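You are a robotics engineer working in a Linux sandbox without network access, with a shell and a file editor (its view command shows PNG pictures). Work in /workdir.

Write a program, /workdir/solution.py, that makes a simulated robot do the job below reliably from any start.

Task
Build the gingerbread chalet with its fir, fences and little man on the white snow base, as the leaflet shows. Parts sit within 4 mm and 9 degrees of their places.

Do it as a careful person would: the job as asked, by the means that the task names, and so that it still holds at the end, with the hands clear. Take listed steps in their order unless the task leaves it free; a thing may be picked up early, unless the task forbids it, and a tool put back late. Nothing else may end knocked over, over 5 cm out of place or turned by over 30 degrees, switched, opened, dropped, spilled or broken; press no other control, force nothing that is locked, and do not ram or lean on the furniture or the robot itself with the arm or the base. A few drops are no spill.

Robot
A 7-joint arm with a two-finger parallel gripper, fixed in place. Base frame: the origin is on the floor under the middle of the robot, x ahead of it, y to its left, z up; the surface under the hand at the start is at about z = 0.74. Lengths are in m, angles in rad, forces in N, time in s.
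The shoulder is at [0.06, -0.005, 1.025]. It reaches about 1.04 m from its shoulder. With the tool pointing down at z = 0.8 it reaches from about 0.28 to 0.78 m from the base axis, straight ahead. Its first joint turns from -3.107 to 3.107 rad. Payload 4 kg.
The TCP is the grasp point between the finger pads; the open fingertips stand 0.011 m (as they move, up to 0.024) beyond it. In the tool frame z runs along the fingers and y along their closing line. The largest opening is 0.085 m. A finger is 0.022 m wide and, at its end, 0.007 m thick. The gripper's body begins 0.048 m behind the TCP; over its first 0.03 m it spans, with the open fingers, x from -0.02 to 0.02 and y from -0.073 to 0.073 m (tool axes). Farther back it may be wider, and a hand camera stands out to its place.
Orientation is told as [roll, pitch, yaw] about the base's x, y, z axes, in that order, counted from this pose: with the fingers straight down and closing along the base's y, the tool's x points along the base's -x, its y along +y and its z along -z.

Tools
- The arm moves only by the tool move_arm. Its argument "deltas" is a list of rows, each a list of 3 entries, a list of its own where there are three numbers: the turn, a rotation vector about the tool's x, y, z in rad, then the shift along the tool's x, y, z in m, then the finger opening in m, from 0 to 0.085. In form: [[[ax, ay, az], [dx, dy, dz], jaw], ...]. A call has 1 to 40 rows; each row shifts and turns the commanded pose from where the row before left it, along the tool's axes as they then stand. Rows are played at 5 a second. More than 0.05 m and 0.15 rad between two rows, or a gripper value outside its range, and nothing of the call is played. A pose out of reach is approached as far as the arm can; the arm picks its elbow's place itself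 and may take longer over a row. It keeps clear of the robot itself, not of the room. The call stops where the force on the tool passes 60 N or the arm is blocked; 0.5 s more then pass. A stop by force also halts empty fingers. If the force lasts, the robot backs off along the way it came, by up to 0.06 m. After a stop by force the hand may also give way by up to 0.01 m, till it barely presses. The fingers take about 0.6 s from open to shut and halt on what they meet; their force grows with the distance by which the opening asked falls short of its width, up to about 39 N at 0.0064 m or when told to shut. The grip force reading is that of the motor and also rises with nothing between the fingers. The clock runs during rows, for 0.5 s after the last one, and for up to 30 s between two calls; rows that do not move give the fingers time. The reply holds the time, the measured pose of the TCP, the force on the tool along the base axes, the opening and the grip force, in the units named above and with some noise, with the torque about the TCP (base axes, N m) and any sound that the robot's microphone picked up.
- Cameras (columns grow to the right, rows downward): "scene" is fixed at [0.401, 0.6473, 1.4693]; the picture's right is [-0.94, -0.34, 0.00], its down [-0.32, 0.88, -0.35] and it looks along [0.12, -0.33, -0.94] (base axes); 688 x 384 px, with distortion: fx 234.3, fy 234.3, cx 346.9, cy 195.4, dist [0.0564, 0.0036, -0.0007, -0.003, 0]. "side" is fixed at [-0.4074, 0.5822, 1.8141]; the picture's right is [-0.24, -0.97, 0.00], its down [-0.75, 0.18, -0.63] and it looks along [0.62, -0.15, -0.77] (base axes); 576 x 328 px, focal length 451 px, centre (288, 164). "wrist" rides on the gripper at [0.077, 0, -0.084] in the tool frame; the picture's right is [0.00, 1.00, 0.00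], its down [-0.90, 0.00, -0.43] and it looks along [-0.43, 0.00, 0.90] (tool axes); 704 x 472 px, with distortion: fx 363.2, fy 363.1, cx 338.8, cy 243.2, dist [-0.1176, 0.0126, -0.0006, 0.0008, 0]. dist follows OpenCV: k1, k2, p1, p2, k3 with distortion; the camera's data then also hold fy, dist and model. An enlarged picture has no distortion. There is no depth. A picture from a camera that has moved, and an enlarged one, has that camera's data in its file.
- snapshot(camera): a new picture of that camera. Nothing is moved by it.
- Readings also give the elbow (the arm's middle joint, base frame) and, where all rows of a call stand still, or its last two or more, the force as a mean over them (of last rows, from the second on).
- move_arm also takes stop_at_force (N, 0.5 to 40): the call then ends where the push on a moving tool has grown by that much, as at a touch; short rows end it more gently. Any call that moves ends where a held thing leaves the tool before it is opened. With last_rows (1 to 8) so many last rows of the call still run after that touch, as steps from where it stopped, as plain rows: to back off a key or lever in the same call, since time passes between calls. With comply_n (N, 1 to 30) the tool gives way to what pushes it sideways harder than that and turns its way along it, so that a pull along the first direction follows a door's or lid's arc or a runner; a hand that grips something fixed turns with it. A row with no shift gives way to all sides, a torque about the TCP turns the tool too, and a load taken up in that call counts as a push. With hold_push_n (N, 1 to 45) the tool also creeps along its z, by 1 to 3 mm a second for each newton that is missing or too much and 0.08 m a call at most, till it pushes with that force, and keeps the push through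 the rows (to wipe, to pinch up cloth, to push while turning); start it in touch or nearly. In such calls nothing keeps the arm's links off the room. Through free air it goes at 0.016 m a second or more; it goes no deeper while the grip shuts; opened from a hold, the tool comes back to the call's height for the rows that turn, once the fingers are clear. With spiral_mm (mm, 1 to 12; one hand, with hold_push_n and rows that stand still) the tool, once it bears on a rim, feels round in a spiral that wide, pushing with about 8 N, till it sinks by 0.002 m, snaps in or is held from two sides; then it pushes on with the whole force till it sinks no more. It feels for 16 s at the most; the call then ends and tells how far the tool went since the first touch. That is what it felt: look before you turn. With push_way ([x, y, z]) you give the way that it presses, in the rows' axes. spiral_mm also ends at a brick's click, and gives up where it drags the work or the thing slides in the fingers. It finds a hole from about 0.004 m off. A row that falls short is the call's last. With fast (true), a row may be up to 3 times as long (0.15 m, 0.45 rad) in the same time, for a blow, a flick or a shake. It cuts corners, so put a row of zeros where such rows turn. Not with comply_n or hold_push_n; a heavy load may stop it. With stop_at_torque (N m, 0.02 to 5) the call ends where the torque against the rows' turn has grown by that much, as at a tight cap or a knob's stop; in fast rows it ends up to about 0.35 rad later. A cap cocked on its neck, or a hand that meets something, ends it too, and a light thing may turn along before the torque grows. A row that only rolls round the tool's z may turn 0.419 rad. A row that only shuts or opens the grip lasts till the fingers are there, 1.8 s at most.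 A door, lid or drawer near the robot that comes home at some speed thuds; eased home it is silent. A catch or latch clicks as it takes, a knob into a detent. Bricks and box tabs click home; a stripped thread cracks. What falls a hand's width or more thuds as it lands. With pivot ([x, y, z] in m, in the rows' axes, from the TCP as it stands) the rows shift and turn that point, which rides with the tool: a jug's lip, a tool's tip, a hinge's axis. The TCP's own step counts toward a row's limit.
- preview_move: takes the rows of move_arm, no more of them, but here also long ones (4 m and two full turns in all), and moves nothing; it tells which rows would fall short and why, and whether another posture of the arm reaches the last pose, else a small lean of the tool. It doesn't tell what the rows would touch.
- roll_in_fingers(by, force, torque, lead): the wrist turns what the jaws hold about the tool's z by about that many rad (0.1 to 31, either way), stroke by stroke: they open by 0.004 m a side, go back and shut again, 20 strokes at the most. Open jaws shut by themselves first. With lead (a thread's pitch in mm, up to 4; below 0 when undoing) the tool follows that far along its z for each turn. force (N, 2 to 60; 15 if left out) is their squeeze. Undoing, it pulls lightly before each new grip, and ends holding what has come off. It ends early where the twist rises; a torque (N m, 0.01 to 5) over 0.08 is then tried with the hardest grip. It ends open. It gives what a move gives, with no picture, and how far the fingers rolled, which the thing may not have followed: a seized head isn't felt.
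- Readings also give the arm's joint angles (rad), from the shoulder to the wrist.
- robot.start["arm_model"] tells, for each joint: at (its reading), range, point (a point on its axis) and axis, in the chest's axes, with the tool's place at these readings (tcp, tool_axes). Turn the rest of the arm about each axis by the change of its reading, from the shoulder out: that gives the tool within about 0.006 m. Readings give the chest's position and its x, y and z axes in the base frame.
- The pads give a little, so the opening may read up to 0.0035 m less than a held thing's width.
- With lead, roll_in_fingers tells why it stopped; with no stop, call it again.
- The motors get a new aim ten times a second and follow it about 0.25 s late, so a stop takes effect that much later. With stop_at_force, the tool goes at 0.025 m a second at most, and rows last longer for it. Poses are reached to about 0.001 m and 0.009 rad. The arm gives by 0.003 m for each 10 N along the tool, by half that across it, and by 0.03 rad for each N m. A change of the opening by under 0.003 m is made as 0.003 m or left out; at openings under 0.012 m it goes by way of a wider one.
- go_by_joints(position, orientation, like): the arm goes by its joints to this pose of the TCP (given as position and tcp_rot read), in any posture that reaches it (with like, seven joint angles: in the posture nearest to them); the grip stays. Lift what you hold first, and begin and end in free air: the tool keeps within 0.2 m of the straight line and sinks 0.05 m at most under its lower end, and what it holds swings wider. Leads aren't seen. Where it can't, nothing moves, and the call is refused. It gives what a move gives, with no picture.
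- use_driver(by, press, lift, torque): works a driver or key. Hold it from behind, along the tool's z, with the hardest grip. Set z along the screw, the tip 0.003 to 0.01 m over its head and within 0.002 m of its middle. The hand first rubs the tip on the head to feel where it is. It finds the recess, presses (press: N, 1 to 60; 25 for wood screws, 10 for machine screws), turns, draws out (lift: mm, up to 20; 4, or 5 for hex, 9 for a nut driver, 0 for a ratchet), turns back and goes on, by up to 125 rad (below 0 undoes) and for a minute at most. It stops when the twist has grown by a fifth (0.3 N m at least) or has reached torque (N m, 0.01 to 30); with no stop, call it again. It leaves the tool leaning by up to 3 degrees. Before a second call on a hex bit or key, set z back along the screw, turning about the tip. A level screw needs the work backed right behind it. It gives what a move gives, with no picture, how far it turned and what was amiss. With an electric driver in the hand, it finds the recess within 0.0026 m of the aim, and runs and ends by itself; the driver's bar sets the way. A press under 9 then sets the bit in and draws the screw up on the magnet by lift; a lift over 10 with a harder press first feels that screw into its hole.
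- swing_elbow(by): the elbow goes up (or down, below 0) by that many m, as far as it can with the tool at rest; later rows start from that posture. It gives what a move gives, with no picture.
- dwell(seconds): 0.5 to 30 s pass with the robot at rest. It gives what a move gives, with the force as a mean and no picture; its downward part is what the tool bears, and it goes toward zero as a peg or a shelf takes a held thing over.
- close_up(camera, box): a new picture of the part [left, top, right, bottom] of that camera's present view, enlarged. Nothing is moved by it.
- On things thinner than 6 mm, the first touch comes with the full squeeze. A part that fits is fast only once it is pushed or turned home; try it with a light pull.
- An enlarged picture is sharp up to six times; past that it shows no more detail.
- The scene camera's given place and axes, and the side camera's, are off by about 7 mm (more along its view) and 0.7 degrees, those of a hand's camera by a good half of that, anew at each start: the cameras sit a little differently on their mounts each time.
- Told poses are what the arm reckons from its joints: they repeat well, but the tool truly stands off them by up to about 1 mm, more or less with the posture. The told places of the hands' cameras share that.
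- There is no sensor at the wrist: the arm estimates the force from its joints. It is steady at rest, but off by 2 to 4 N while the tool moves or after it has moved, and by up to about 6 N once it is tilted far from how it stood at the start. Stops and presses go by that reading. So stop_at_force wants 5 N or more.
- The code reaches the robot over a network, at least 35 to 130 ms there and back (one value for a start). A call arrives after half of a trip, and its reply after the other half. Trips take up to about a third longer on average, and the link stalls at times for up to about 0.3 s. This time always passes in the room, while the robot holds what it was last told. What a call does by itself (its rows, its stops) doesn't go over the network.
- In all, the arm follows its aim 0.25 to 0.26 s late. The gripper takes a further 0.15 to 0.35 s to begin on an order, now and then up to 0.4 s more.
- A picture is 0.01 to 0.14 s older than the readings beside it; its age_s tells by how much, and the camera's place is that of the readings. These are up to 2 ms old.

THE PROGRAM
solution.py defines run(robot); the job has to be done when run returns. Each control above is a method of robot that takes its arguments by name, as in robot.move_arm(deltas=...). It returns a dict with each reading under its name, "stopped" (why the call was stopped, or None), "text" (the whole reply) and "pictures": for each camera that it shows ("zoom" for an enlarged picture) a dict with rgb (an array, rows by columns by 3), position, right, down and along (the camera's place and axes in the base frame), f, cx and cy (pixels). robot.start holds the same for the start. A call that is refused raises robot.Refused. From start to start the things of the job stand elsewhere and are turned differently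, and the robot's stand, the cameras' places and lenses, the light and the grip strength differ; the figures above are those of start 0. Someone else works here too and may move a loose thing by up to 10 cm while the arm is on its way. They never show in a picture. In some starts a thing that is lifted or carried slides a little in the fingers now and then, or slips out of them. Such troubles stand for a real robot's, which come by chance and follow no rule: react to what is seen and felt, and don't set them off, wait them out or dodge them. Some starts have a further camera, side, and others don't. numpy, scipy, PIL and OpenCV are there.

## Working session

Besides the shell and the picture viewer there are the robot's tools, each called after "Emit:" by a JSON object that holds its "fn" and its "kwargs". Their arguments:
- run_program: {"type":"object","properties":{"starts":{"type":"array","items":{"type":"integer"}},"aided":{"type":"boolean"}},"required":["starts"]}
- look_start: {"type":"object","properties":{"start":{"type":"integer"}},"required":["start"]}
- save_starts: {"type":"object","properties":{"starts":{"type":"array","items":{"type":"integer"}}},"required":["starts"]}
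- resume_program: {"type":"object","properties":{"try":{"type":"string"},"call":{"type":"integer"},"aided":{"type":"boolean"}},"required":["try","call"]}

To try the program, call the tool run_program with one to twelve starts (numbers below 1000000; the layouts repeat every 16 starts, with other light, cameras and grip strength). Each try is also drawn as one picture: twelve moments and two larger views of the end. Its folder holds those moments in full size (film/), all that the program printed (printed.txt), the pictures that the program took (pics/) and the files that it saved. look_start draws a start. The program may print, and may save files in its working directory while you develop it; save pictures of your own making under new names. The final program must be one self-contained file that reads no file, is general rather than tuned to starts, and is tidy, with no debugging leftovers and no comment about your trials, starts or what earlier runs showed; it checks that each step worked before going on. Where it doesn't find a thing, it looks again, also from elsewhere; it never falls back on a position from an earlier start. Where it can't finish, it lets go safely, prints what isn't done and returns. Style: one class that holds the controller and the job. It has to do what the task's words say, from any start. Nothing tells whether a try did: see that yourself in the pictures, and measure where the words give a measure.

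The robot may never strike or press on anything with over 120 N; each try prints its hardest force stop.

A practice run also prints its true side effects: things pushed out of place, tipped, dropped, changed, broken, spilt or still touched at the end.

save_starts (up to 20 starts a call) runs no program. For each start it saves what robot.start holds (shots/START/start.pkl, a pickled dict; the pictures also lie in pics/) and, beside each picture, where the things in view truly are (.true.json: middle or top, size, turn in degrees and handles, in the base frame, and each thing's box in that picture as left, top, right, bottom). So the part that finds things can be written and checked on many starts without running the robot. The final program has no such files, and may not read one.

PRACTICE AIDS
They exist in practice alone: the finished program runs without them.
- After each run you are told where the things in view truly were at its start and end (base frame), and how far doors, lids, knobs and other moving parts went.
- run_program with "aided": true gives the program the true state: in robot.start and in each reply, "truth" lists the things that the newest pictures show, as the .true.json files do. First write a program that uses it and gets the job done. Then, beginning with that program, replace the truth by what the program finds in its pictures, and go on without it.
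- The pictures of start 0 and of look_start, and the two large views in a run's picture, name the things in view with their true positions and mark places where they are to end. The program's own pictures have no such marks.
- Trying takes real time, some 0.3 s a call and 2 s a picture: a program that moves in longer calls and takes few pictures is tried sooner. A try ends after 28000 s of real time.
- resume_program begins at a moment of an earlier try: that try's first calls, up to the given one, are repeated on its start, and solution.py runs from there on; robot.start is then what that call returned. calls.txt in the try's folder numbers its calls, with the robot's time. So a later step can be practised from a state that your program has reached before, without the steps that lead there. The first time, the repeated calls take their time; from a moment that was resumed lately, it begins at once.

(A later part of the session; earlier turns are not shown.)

View /workdir/runs/041_start47/crops.png

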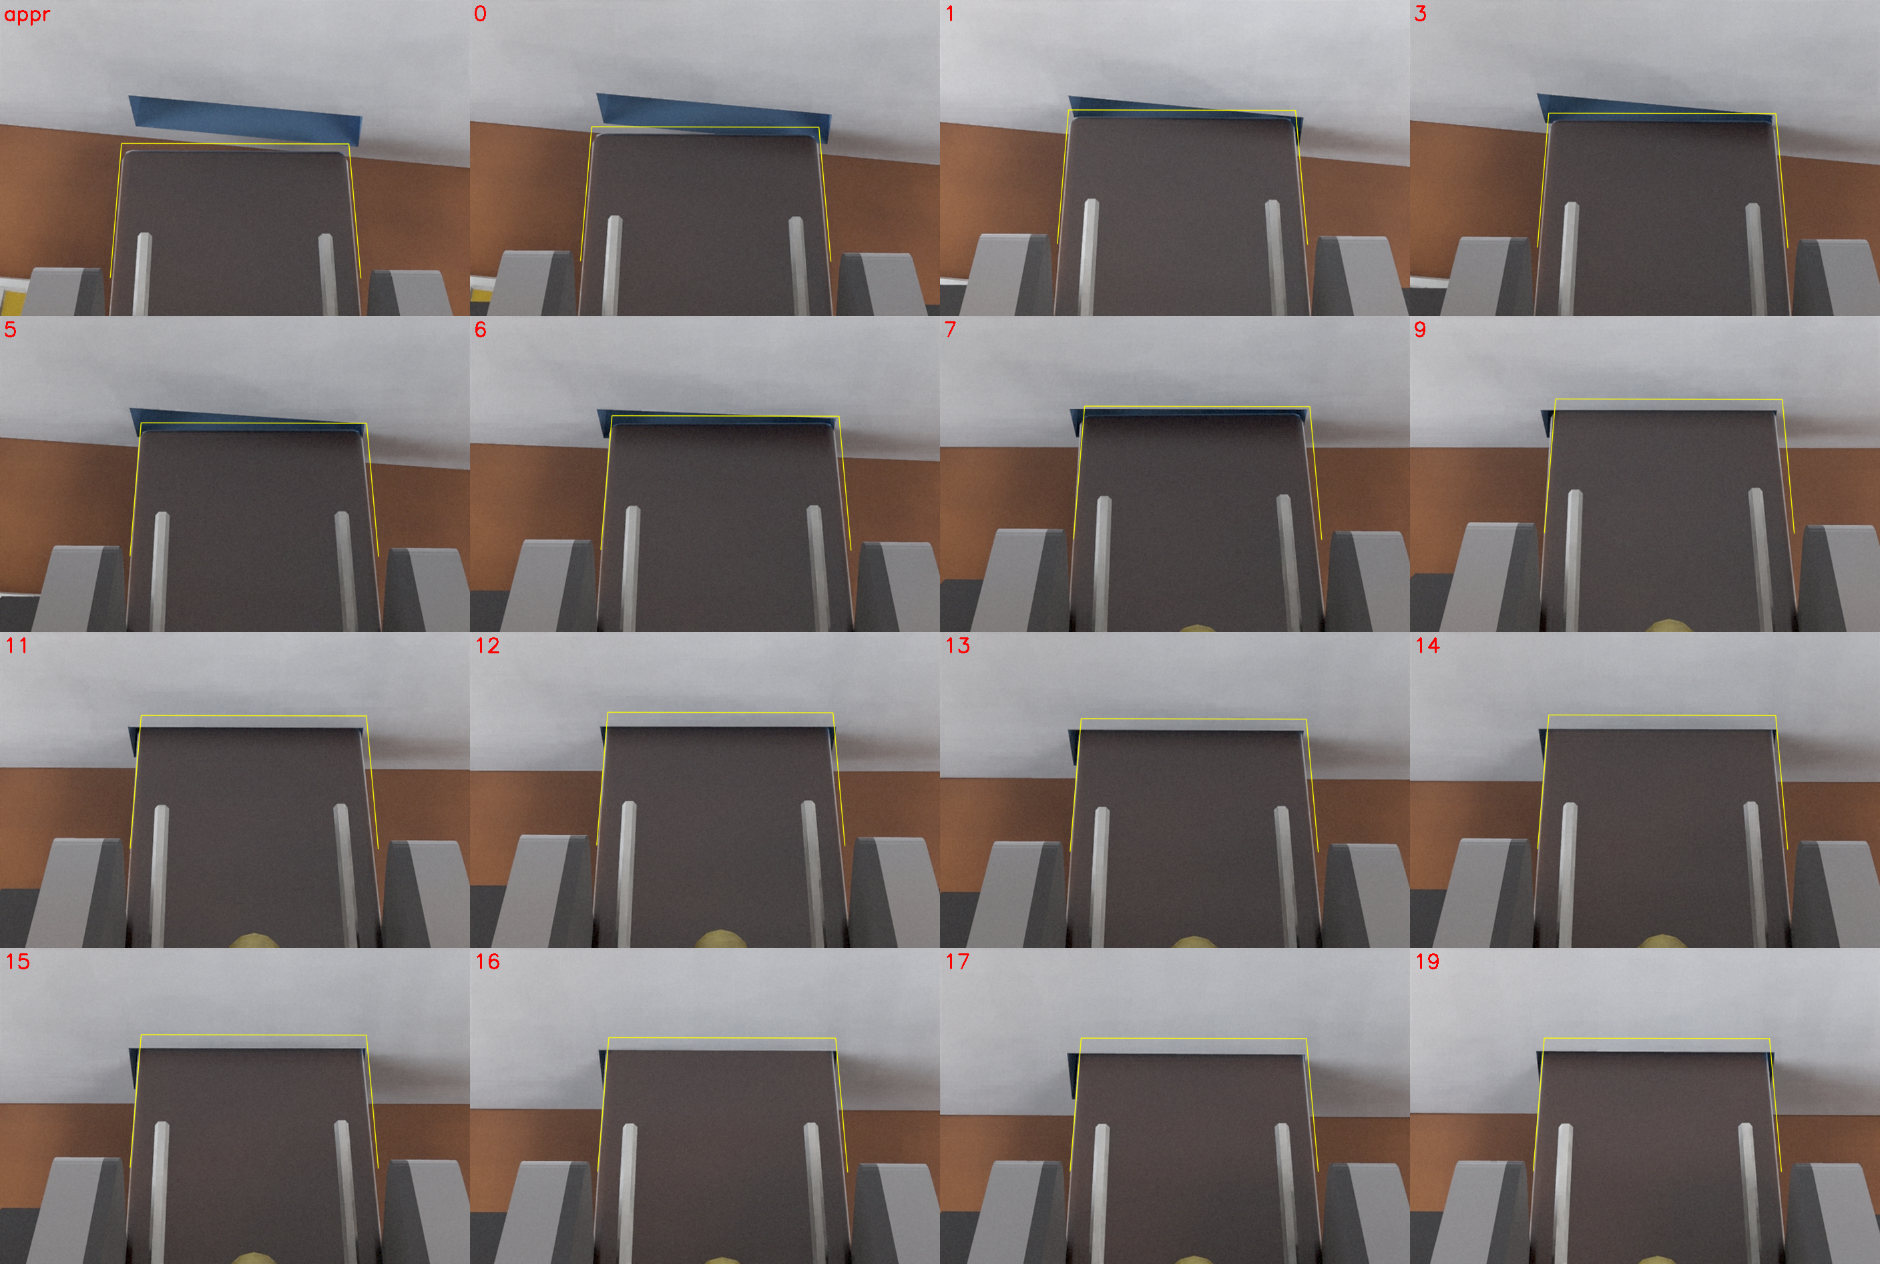

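```bash
cd /workdir && wc -l src/*.py && cat src/a_geo.py
```

```text
   394 src/a_geo.py
   588 src/b_cls.py
   517 src/c_job.py
   112 src/dev.py
    28 src/drop.py
     7 src/exp1.py
    14 src/exp2.py
    26 src/exp3.py
    26 src/exp4.py
    23 src/exp5.py
  1735 total
"""Builds the gingerbread chalet on the snow base.

Every thing is modelled as a prism. The prisms' outlines are fitted to the edges in the wrist
camera's pictures, and the same prisms keep the hand clear of what stands around.
Lengths are in mm, angles in rad, and poses are 4 x 4 matrices.
"""
from functools import lru_cache
from itertools import cycle, product
from types import SimpleNamespace as Record

import cv2
import numpy as np
from scipy.ndimage import gaussian_filter1d
from scipy.optimize import least_squares
from scipy.spatial.transform import Rotation


# ---------------------------------------------------------------------------------- geometry

def pose(at=(0, 0, 0), turn=(0, 0, 0)):
    """The pose with this origin and this rotation vector."""
    result = np.eye(4)
    result[:3, :3] = cv2.Rodrigues(np.array(turn, float))[0]
    result[:3, 3] = at
    return result


def frame(x, y, z, at=(0, 0, 0)):
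    """The pose with these axes and this origin."""
    result = np.eye(4)
    result[:3] = np.column_stack([x, y, z, at])
    return result


def inverse(a):
    return frame(*a[:3, :3], at=-a[:3, 3] @ a[:3, :3])


def carry(a, points):
    """Points given in a pose's own axes, in the axes that the pose is given in."""
    return np.asarray(points) @ a[:3, :3].T + a[:3, 3]


def shifted(a, by):
    return pose(by) @ a


def difference(a, b):
    """The shift and the turn that lead from pose a to pose b, in a's axes."""
    step = inverse(a) @ b
    return np.r_[step[:3, 3], Rotation.from_matrix(step[:3, :3]).as_rotvec()]


def between(a, b, share):
    """The pose that lies this share of the way from a to b."""
    step = difference(a, b) * share
    return a @ pose(step[:3], step[3:])


def unit(v):
    return v / (np.linalg.norm(v, axis=-1, keepdims=True) + 1e-12)


def dot(a, b):
    return (a * b).sum(-1)


def rectangle(width, height, x=0.0, y=0.0):
    return [(x + i * width / 2, y + j * height / 2) for i, j in ((-1, -1), (1, -1), (1, 1), (-1, 1))]


def arc(x, y, radius, first, last, count):
    angles = np.radians(np.linspace(first, last, count))
    return [(x + radius * np.cos(a), y + radius * np.sin(a)) for a in angles]


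def mirrored(half):
    """A whole outline from its right half."""
    return list(half) + [(-x, y) for x, y in half[::-1] if x > 1e-6]


def prism(loops, low, high, bevel=0.0, spacing=2.0, marks=()):
    """An outline in x and y (the first loop, less the others), drawn out along z.

    It holds samples of its edges, each with its direction and the normals of its two faces, and samples of the
    round marks on its faces, each given by a point, a direction, a radius and a colour.
    """
    loops = [np.array(loop, float) for loop in loops]
    starts, ends, samples = [], [], []
    for k, loop in enumerate(loops):
        depth = sum(cv2.pointPolygonTest(np.float32(other), tuple(loop[0]), False) > 0
                    for j, other in enumerate(loops) if j != k)
        if (cv2.contourArea(np.float32(loop), True) > 0) == bool(depth % 2):
            loop = loop[::-1]
        starts.append(loop)
        ends.append(np.roll(loop, -1, 0))
        sides = np.c_[ends[-1] - loop, np.zeros(len(loop))]
        normals = unit(np.cross(sides, (0, 0, 1)))
        for corner, side, normal, before in zip(loop, sides, normals, np.roll(normals, 1, 0)):
            edges = [((*corner, z), side, (0, 0, cap)) for z, cap in ((low, -1), (high, 1))]
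            if np.cross(before, normal)[2] > 0:
                edges.append(((*corner, low), np.array([0, 0, high - low]), before))
            for start, along, other in edges:
                count = max(1, round(np.linalg.norm(along) / spacing))
                share = (np.arange(count)[:, None] + 0.5) / count
                facts = np.r_[unit(along), normal, other, k > 0 and other[2] == 1, np.zeros(4)]
                samples.append(np.c_[start + share * along, np.tile(facts, (count, 1))])
    for (point, along, radius, colour), way in product(marks, (-1, 1)):
        samples.append(np.r_[point, np.multiply(along, way), np.zeros(7), radius, colour])
    starts, samples = np.vstack(starts), np.vstack(samples)
    corners = np.vstack([np.c_[starts, np.full(len(starts), z)] for z in (low, high)])
    return Record(loops=loops, starts=starts, sides=np.vstack(ends) - starts, bevel=bevel, corners=corners,
                  low=corners.min(0), high=corners.max(0), middle=(corners.min(0) + corners.max(0)) / 2,
                  points=samples[:, :3], along=samples[:, 3:6], faces=(samples[:, 6:9], samples[:, 9:12]),
                  hole_rim=samples[:, 12] > 0, radius=samples[:, 13], tone=samples[:, 14:] + 12,
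                  cloud=np.vstack([samples[samples[:, 13] == 0, :3], corners]))


def covers(shape, points):
    """Which of the points lie within the prism's outline."""
    offset = points[:, None, :2] - shape.starts
    crossing = (offset[..., 1] < 0) != (offset[..., 1] < shape.sides[:, 1])
    left = offset[..., 0] * shape.sides[:, 1] < offset[..., 1] * shape.sides[:, 0]
    return (crossing & (left == (shape.sides[:, 1] > 0))).sum(1) % 2 == 1


def nearest(shape, points, limit):
    """The least distance of the points from the prism (below 0 inside), up to the limit."""
    points = points[((points > shape.low - limit) & (points < shape.high + limit)).all(1)]
    if not len(points):
        return limit
    offset = points[:, None, :2] - shape.starts
    share = np.clip(dot(offset, shape.sides) / dot(shape.sides, shape.sides), 0, 1)
    across = np.linalg.norm(offset - share[..., None] * shape.sides, axis=2).min(1)
    across[covers(shape, points)] *= -1
    along = np.maximum(shape.low[2] - points[:, 2], points[:, 2] - shape.high[2])
    outside = np.hypot(np.maximum(across, 0), np.maximum(along, 0))
    return min(limit, (outside + np.minimum(np.maximum(across, along), 0)).min())


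def clearance(movers, others, limit=12.0):
    """The least distance between two groups of bodies, up to the limit."""
    for bodies, targets in ((movers, others), (others, movers)):
        cloud = np.vstack([carry(body.pose, body.shape.cloud) for body in bodies])
        corners = np.vstack([carry(body.pose, body.shape.corners) for body in targets])
        cloud = cloud[((cloud > corners.min(0) - limit) & (cloud < corners.max(0) + limit)).all(1)]
        for body in targets:
            limit = nearest(body.shape, carry(inverse(body.pose), cloud), limit)
            if limit <= 0:
                return limit
    return limit


def first_hits(bodies, eye, rays):
    """For each ray from the eye, the number of the first body that it meets (or -1), and how far off."""
    which, distance = np.full(len(rays), -1), np.full(len(rays), np.inf)
    for k, body in enumerate(bodies):
        shape, origin = body.shape, carry(inverse(body.pose), eye)
        local = rays @ body.pose[:3, :3] + 1e-9
        bounds = np.stack([(shape.low - origin) / local, (shape.high - origin) / local])
        enter, leave = bounds.min(0), bounds.max(0)
        near = np.flatnonzero((enter.max(1) < leave.min(1)) & (leave.min(1) > 0))
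        if not len(near):
            continue
        way, enter, leave = local[near], enter[near, 2], leave[near, 2]
        offset = shape.starts - origin[:2]
        slant = way[:, :1] * shape.sides[:, 1] - way[:, 1:2] * shape.sides[:, 0] + 1e-12
        far = (offset[:, 0] * shape.sides[:, 1] - offset[:, 1] * shape.sides[:, 0]) / slant
        share = (offset[:, 0] * way[:, 1:2] - offset[:, 1] * way[:, :1]) / slant
        met = (share >= 0) & (share <= 1) & (far > np.maximum(enter, 0)[:, None]) & (far < leave[:, None])
        far = np.where(met, far, np.inf).min(1)
        far = np.where((enter > 0) & covers(shape, origin + enter[:, None] * way), enter, far)
        nearer = far < distance[near]
        which[near[nearer]], distance[near[nearer]] = k, far[nearer]
    return which, distance


def project(view, points):
    """Pixel coordinates of points in a camera's view."""
    local = carry(inverse(view.pose), points)
    flat = local[..., :2] / np.maximum(local[..., 2:], 1.0)
    radius = np.minimum(dot(flat, flat), 4.0)[..., None]
    return view.centre + view.focal * flat * (1 + view.bend[0] * radius + view.bend[1] * radius ** 2)


def in_picture(view, pixels, margin=1):
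    return ((pixels >= margin) & (pixels <= view.size - 1 - margin)).all(-1)


def tint(rgb):
    """Colours as two ratios and a brightness; shade changes the ratios but little."""
    red, green, blue = np.log(np.maximum(rgb, 0) + 12.0).reshape(-1, 3).T
    return np.c_[red - green, green - blue, 0.25 * green]


def sample(image, pixels):
    return cv2.remap(image, pixels.astype(np.float32), None, cv2.INTER_LINEAR, borderMode=cv2.BORDER_REPLICATE)


# ----------------------------------------------------------------------------------- the kit
# A flat part's own axes: x across it, y up from the middle of its foot, z out of its front.
# The base's and the board's axes: z up from the middle of the top, the front towards -y.

UP = np.array([0.0, 0.0, 1.0])
UPRIGHT = pose(turn=(np.pi / 2, 0, 0))
ABOUT_FACE = pose(turn=(0, np.pi, 0))
TABLE_HEIGHT, BOARD_THICKNESS, BASE_THICKNESS, SLOT_DEPTH, RAIL_HEIGHT = 740.0, 12.0, 26.0, 12.0, 8.0
GABLE_HEIGHT, ROOF_WIDTH, CANDY_RADIUS = 107.0, 78.0, 6.5

COLOURS = dict(ginger=(140, 78, 42), man=(160, 114, 58), board=(165, 135, 100), rail=(150, 116, 82),
               cream=(160, 146, 122), green=(72, 110, 55), chocolate=(48, 34, 26), candy=(160, 100, 106),
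               snow=(183, 185, 189), slot=(30, 45, 65), marble=(172, 170, 168))

FIR_SIDE = [(15, 0), (15, 16), (30.6, 16), (19, 37), (25.5, 37), (14.1, 58), (19.6, 58)]
PICKETS = [corner for x in (21, 7) for corner in
           ((x + 5.4, 30.3), (x + 5.4, 35.8), (x, 41.3), (x - 5.4, 35.8), (x - 5.4, 30.3))]
OUTLINES = dict(
    gable=[mirrored([(45, 0), (45, 62), (30, 77), (35.3, 82), (36.8, 87), (29.3, 94), (24.6, 92.6),
                     (19.4, 87.6), (0, GABLE_HEIGHT)])],
    wall=[rectangle(68, 58, y=29)],
    door=[mirrored([(14, 0)] + arc(0, 40, 14, 0, 90, 7))],
    roof=[rectangle(116, ROOF_WIDTH, y=39), rectangle(13, 19, -40, 43), rectangle(13, 19, 40, 43)],
    lower_fir=[mirrored(FIR_SIDE + [(10.2, 76), (4.4, 76), (4.4, 43)])],
    upper_fir=[mirrored([(4.4, 44), (4.4, 0)] + FIR_SIDE + [(0, 94)])],
    fence=[mirrored([(28, 0), (28, 30.3)] + PICKETS)],
    man=[mirrored([(15, 0), (15, 16), (17, 19), (9.6, 37.7), (10.3, 42.2), (21, 39.3), (24, 42.4), (23, 47)]
                  + arc(0, 60.5, 10.3, -56, 90, 7))],
)
RED, YELLOW, LIME, BROWN, WHITE = (165, 35, 40), (185, 160, 70), (130, 140, 82), (105, 62, 36), COLOURS["snow"]
BAUBLES = [((side * x, y, face * 4.6), UP, 2.2, colour) for side, face in product((-1, 1), repeat=2)
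           for x, y, colour in ((17.7, 23, RED), (14.3, 42.5, YELLOW), (10.2, 62, WHITE))]
ICING = ([((side * 10.4, y), (0, 1, 0), 0.8, WHITE) for side in (-1, 1) for y in range(16, 40, 4)]
         + [((10.3 * x, 40 + 10.3 * y), (-y, x, 0), 0.8, WHITE) for x, y in arc(0, 0, 1, 10, 170, 9)]
         + [((0, 34.3), (x, y, 0), 2.75, YELLOW) for x, y in arc(0, 0, 1, 0, 135, 4)])
SWEETS = [((side * x, y, 4.3), along, 3.2, colour) for side in (-1, 1) for along in np.eye(3)[:2]
          for x, y, colour in ((48, 69, RED), (48, 27, RED), (16, 69, LIME), (16, 27, LIME),
                               (8, 49, YELLOW), (24, 49, YELLOW))]
STRIPES = [((x, y, z), (0, 1, 0) if y > 15 else (1, 0, 0), 0.55, BROWN)
           for x, y, z in product((-14, 0, 14), (14.2, 18, 23, 28), (-4.3, 4.3))]
MARKS = dict(door=[((*point, z), *rest) for point, *rest in ICING for z in (-4.3, 4.3)],
             roof=SWEETS, lower_fir=BAUBLES, upper_fir=BAUBLES, fence=STRIPES)
SHAPES = {kind: prism(loops, -half, half, 1.5, marks=MARKS.get(kind, ())) for kind, loops in OUTLINES.items()
          for half in [5 if kind in ("gable", "wall") else 4]}
SHAPES["candy"] = prism([arc(0, 0, CANDY_RADIUS, 0, 337.5, 16)], -55, 55, spacing=4)

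CROSS = [(78 + x, 35 + y) for x, y in mirrored([(4.4, -15.4), (4.4, -4.4), (15.4, -4.4), (15.4, 4.4),
                                                (4.4, 4.4), (4.4, 15.4)])]
BASE_RIM = [corner for k, (x, y) in enumerate(((1, 1), (-1, 1), (-1, -1), (1, -1)))
            for corner in arc(100 * x, 70 * y, 20, 90 * k, 90 * k + 90, 5)]
BASE = prism([BASE_RIM, rectangle(90.8, 90.8, -30, 30), rectangle(69.2, 69.2, -30, 30), CROSS,
              rectangle(28.8, 8.8, -30, -23.5), rectangle(56.8, 8.8, -78, -70), rectangle(56.8, 8.8, 18, -70),
              rectangle(30.8, 8.8, 78, -50)], -BASE_THICKNESS, 0, bevel=1.5)
SLOT_FLOOR = prism([rectangle(220, 156)], -SLOT_DEPTH, -0.3, spacing=30)
BOARD = prism([rectangle(778, 299)], -BOARD_THICKNESS, 0, bevel=1.5, spacing=8)
TABLE = prism([rectangle(3000, 3000)], TABLE_HEIGHT - 50, TABLE_HEIGHT, spacing=3000)
LEAFLET_ROOM = prism([[(152, -12), (700, -12), (700, 268), (264, 268)]], -400, 330, spacing=10)
SIDEWAYS = frame((0, 1, 0), (0, 0, 1), (1, 0, 0))


def in_slot(x, y, heading=0.0):
    """The place of a part that stands in one of the base's slots."""
    return pose((x, y, -SLOT_DEPTH), (0, 0, heading)) @ UPRIGHT


def on_slope(heading):
    """The place of a roof that hangs on the gables' pegs."""
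    ridge = pose((-30, 30, GABLE_HEIGHT - SLOT_DEPTH), (0, 0, heading))
    return ridge @ pose(turn=(np.pi / 4, 0, 0)) @ pose((0, -ROOF_WIDTH - 1, 4))


ON_RIDGE = pose((-30, 30, GABLE_HEIGHT - SLOT_DEPTH + 7.5)) @ UPRIGHT

# The leaflet's steps: the kind of part, its colour, its stands on the board, its places on the base.
STEPS = (
    ("gable", "ginger", ((-200, 40), (-200, 95)), (in_slot(-30, 70), in_slot(-30, -10))),
    ("wall", "ginger", ((-200, -15), (-200, -70)), (in_slot(-70, 30, -np.pi / 2), in_slot(10, 30, np.pi / 2))),
    ("door", "chocolate", ((300, 70),), (in_slot(-30, -23.5),)),
    ("roof", "ginger", ((-320, 20), (-320, 80)), (on_slope(-np.pi / 2), on_slope(np.pi / 2))),
    ("candy", "candy", ((-320, -50),), (ON_RIDGE,)),
    ("lower_fir", "green", ((185, 40),), (in_slot(78, 35),)),
    ("upper_fir", "green", ((185, 95),), (in_slot(78, 35, np.pi / 2),)),
    ("fence", "cream", ((300, -40), (300, 15)), (in_slot(-78, -70), in_slot(18, -70))),
    ("man", "man", ((185, -45),), (in_slot(78, -50),)),
)
TWO_FACED = ("gable", "wall", "candy", "lower_fir", "upper_fir")
RESTS_ON = dict(roof="gable", candy="roof", upper_fir="lower_fir")

# Grips by the faces: a cost, the spot (x, y) between the pads, how far past it the fingertips may reach.
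FACE_GRIPS = dict(
    gable=((0, (0, 80), (18, 12)), (2, (-33, 52), (10, 4)), (2, (33, 52), (10, 4))),
    wall=((0, (0, 44), (16, 10)), (2, (-22, 44), (10, 4)), (2, (22, 44), (10, 4))),
    roof=((0, (0, 50), (10, 0)),),
    lower_fir=((0, (0, 54), (16, 10, 4)),),
    upper_fir=((0, (0, 84), (5, 3)), (0.3, (-18, 50), (12, 4)), (0.3, (18, 50), (12, 4))),
    fence=((0, (0, 30), (10, 7, 4)),),
    man=((0, (0, 48), (14, 8)),),
)
# Grips by the side edges: a cost, the spot (y, z), the width there, how far past it the fingertips may reach.
EDGE_GRIPS = dict(
    door=((0, (34, 4), 28, (10, 6, 3)), (0.2, (34, 7), 28, (10, 6, 3))),
    fence=((0.3, (29, 0), 56, (9, 6, 3)),),
)
# Grips by the side edges of a part that lies flat: the spot (y) and the width there.
FLAT_GRIPS = dict(gable=(87, 73.0), wall=(31, 68), door=(29, 28), lower_fir=(37.5, 50.0), upper_fir=(37.5, 50.0),
                  fence=(22, 56), man=(43, 47.5))
# How far a held part may be off in the fingers (across, down, turned): once picked, and from look to look.
FIRST_PLAY, PLAY = (1.2, 0.7, 0.015), (0.25, 1.5, 0.025)
CHART_STEP = 4  # pixels
BACK_OFF, HOVER, TAKING_ROOM, LEAVING_ROOM = 55.0, 20.0, 14.0, 9.0


def gate(height, corner=(0, 0, 0), tilt=0.0, lean=0.0, wall=1, faces=(1, -1), beside=0.0, room=1.2):
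    """A tight spot on a part's way down, met at this height over its seat, and passed with one corner ahead.

    The part is tilted in its plane and leant out of it, so that the corner dips in with some room; it is then
    drawn against the walls and set upright. The end wall lies outward of the corner (wall 1) or inward (-1).
    The part may lean towards the given faces, and is kept beside its line by the given distance.
    """
    return Record(height=height, corner=np.array(corner, float), tilt=tilt, lean=lean, wall=wall, faces=faces,
                  beside=beside, room=room)


def spot_at(seat, stance=np.eye(4), gates=(), risk=0.0, place=None, drop=0.0):
    """Where a part can be: a seat (y leads out of it), the part's stance in the seat's axes, the gates on the way in.

    A spot on the base has its place in the base's axes. The drop tells how far over its seat the part is let go.
    """
    return Record(seat=seat, stance=stance, gates=gates, risk=risk, place=place, drop=drop)


GATES = dict(
    gable=[gate(SLOT_DEPTH, (45, 0, 5), 0.04, 0.26)],
    wall=[gate(88), gate(72), gate(SLOT_DEPTH, (0, 0, 5), lean=0.26)],
    door=[gate(SLOT_DEPTH, (14, 0, 4), 0.12, 0.3, faces=(1,))],
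    roof=[gate(11.5, beside=-1.2)],
    candy=[],
    lower_fir=[gate(SLOT_DEPTH, (15, 0, 4), 0.11, 0.3)],
    upper_fir=[gate(76, (4.4, 0, 0), 0.4, wall=-1, beside=3, room=1.8), gate(70, beside=3), gate(43, beside=3),
               gate(32, (0, 44, 4), lean=0.28), gate(SLOT_DEPTH, (15, 0, 0), 0.06)],
    fence=[gate(SLOT_DEPTH, (28, 0, 4), 0.06, 0.3)],
    man=[gate(SLOT_DEPTH, (15, 0, 4), 0.11, 0.3)],
)


# ---------------------------------------------------------------------------------- the hand

TOOL_DOWN = np.diag([-1.0, 1.0, -1.0])
WIDEST, PAD_LENGTH = 85.0, 37.5
LENGTHWISE = frame((1, 0, 0), (0, 0, 1), (0, -1, 0))
HAND_BODY = (
    (prism([mirrored([(20, -48), (40, -80), (40, -93)])], -20, 20, spacing=4), SIDEWAYS),
    (prism([arc(0, 0, 40, 0, 330, 12)], -250, -92, spacing=8), np.eye(4)),
    (prism([arc(0, 0, 52, 0, 315, 8)], -360, -250, spacing=12), np.eye(4)),
    (prism([[(35, -128), (35, -115), (62, -100), (58, -90), (88, -76), (100, -104)]], -15, 15, spacing=4),
     LENGTHWISE),
    (prism([rectangle(47, 100, x=58.5)], -172, -132, spacing=6), np.eye(4)),
    (prism([rectangle(23, 32, x=-43.5)], -126, -80, spacing=4), np.eye(4)),
)


def fingertip(gap):
    """How far the fingertips stand beyond the TCP at this opening."""
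    return np.sqrt(57.1 ** 2 - (gap / 2 - 4.9) ** 2) - 32


def pad_corner(tilt):
    """How much lower than the middle of its tip a pad reaches when it is tilted in its plane."""
    return max(7.5 * abs(np.sin(tilt)), 11 * abs(np.sin(tilt)) - 3.5 * np.cos(tilt))


@lru_cache(maxsize=None)
def finger_shapes(gap):
    """The pads, the fingers' backs and their linkages at this opening, with their poses in the tool's axes."""
    half, tip, shut = gap / 2, fingertip(gap), 1 - gap / WIDEST
    out, back = 62 - 7 * shut, -88 + 26 * shut
    pad = prism([mirrored([(7.5, tip), (11, tip - 3.5), (11, tip - PAD_LENGTH)])], half, half + 7)
    finger = prism([[(half + 7, tip - 6), (half + 13, tip - 10), (half + 14, tip - 38), (half + 7, tip - 38)]], -8, 8)
    linkage = prism([[(half + 1.5, tip - 39), (half + 14, tip - 37), (half + 30, tip - 43), (half + 34, tip - 52),
                      (out + 8, back), (out, back - 9), (8, -90), (8, -72)]], -20, 20, spacing=3)
    return [(shape, pose(turn=(0, 0, turn)) @ axes) for turn in (0, np.pi)
            for shape, axes in ((pad, LENGTHWISE), (finger, SIDEWAYS), (linkage, SIDEWAYS))]


def solid(shape, where, colour=None):
    """A body: a prism at a pose."""
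    return Record(shape=shape, pose=where, colour=colour)


def hand(tool, gap, whole=True):
    """The hand's bodies at this pose and opening; only the fingers and the palm unless whole."""
    shapes = finger_shapes(int(round(gap))) + list(HAND_BODY if whole else HAND_BODY[:1])
    return [solid(shape, tool @ where) for shape, where in shapes]
```

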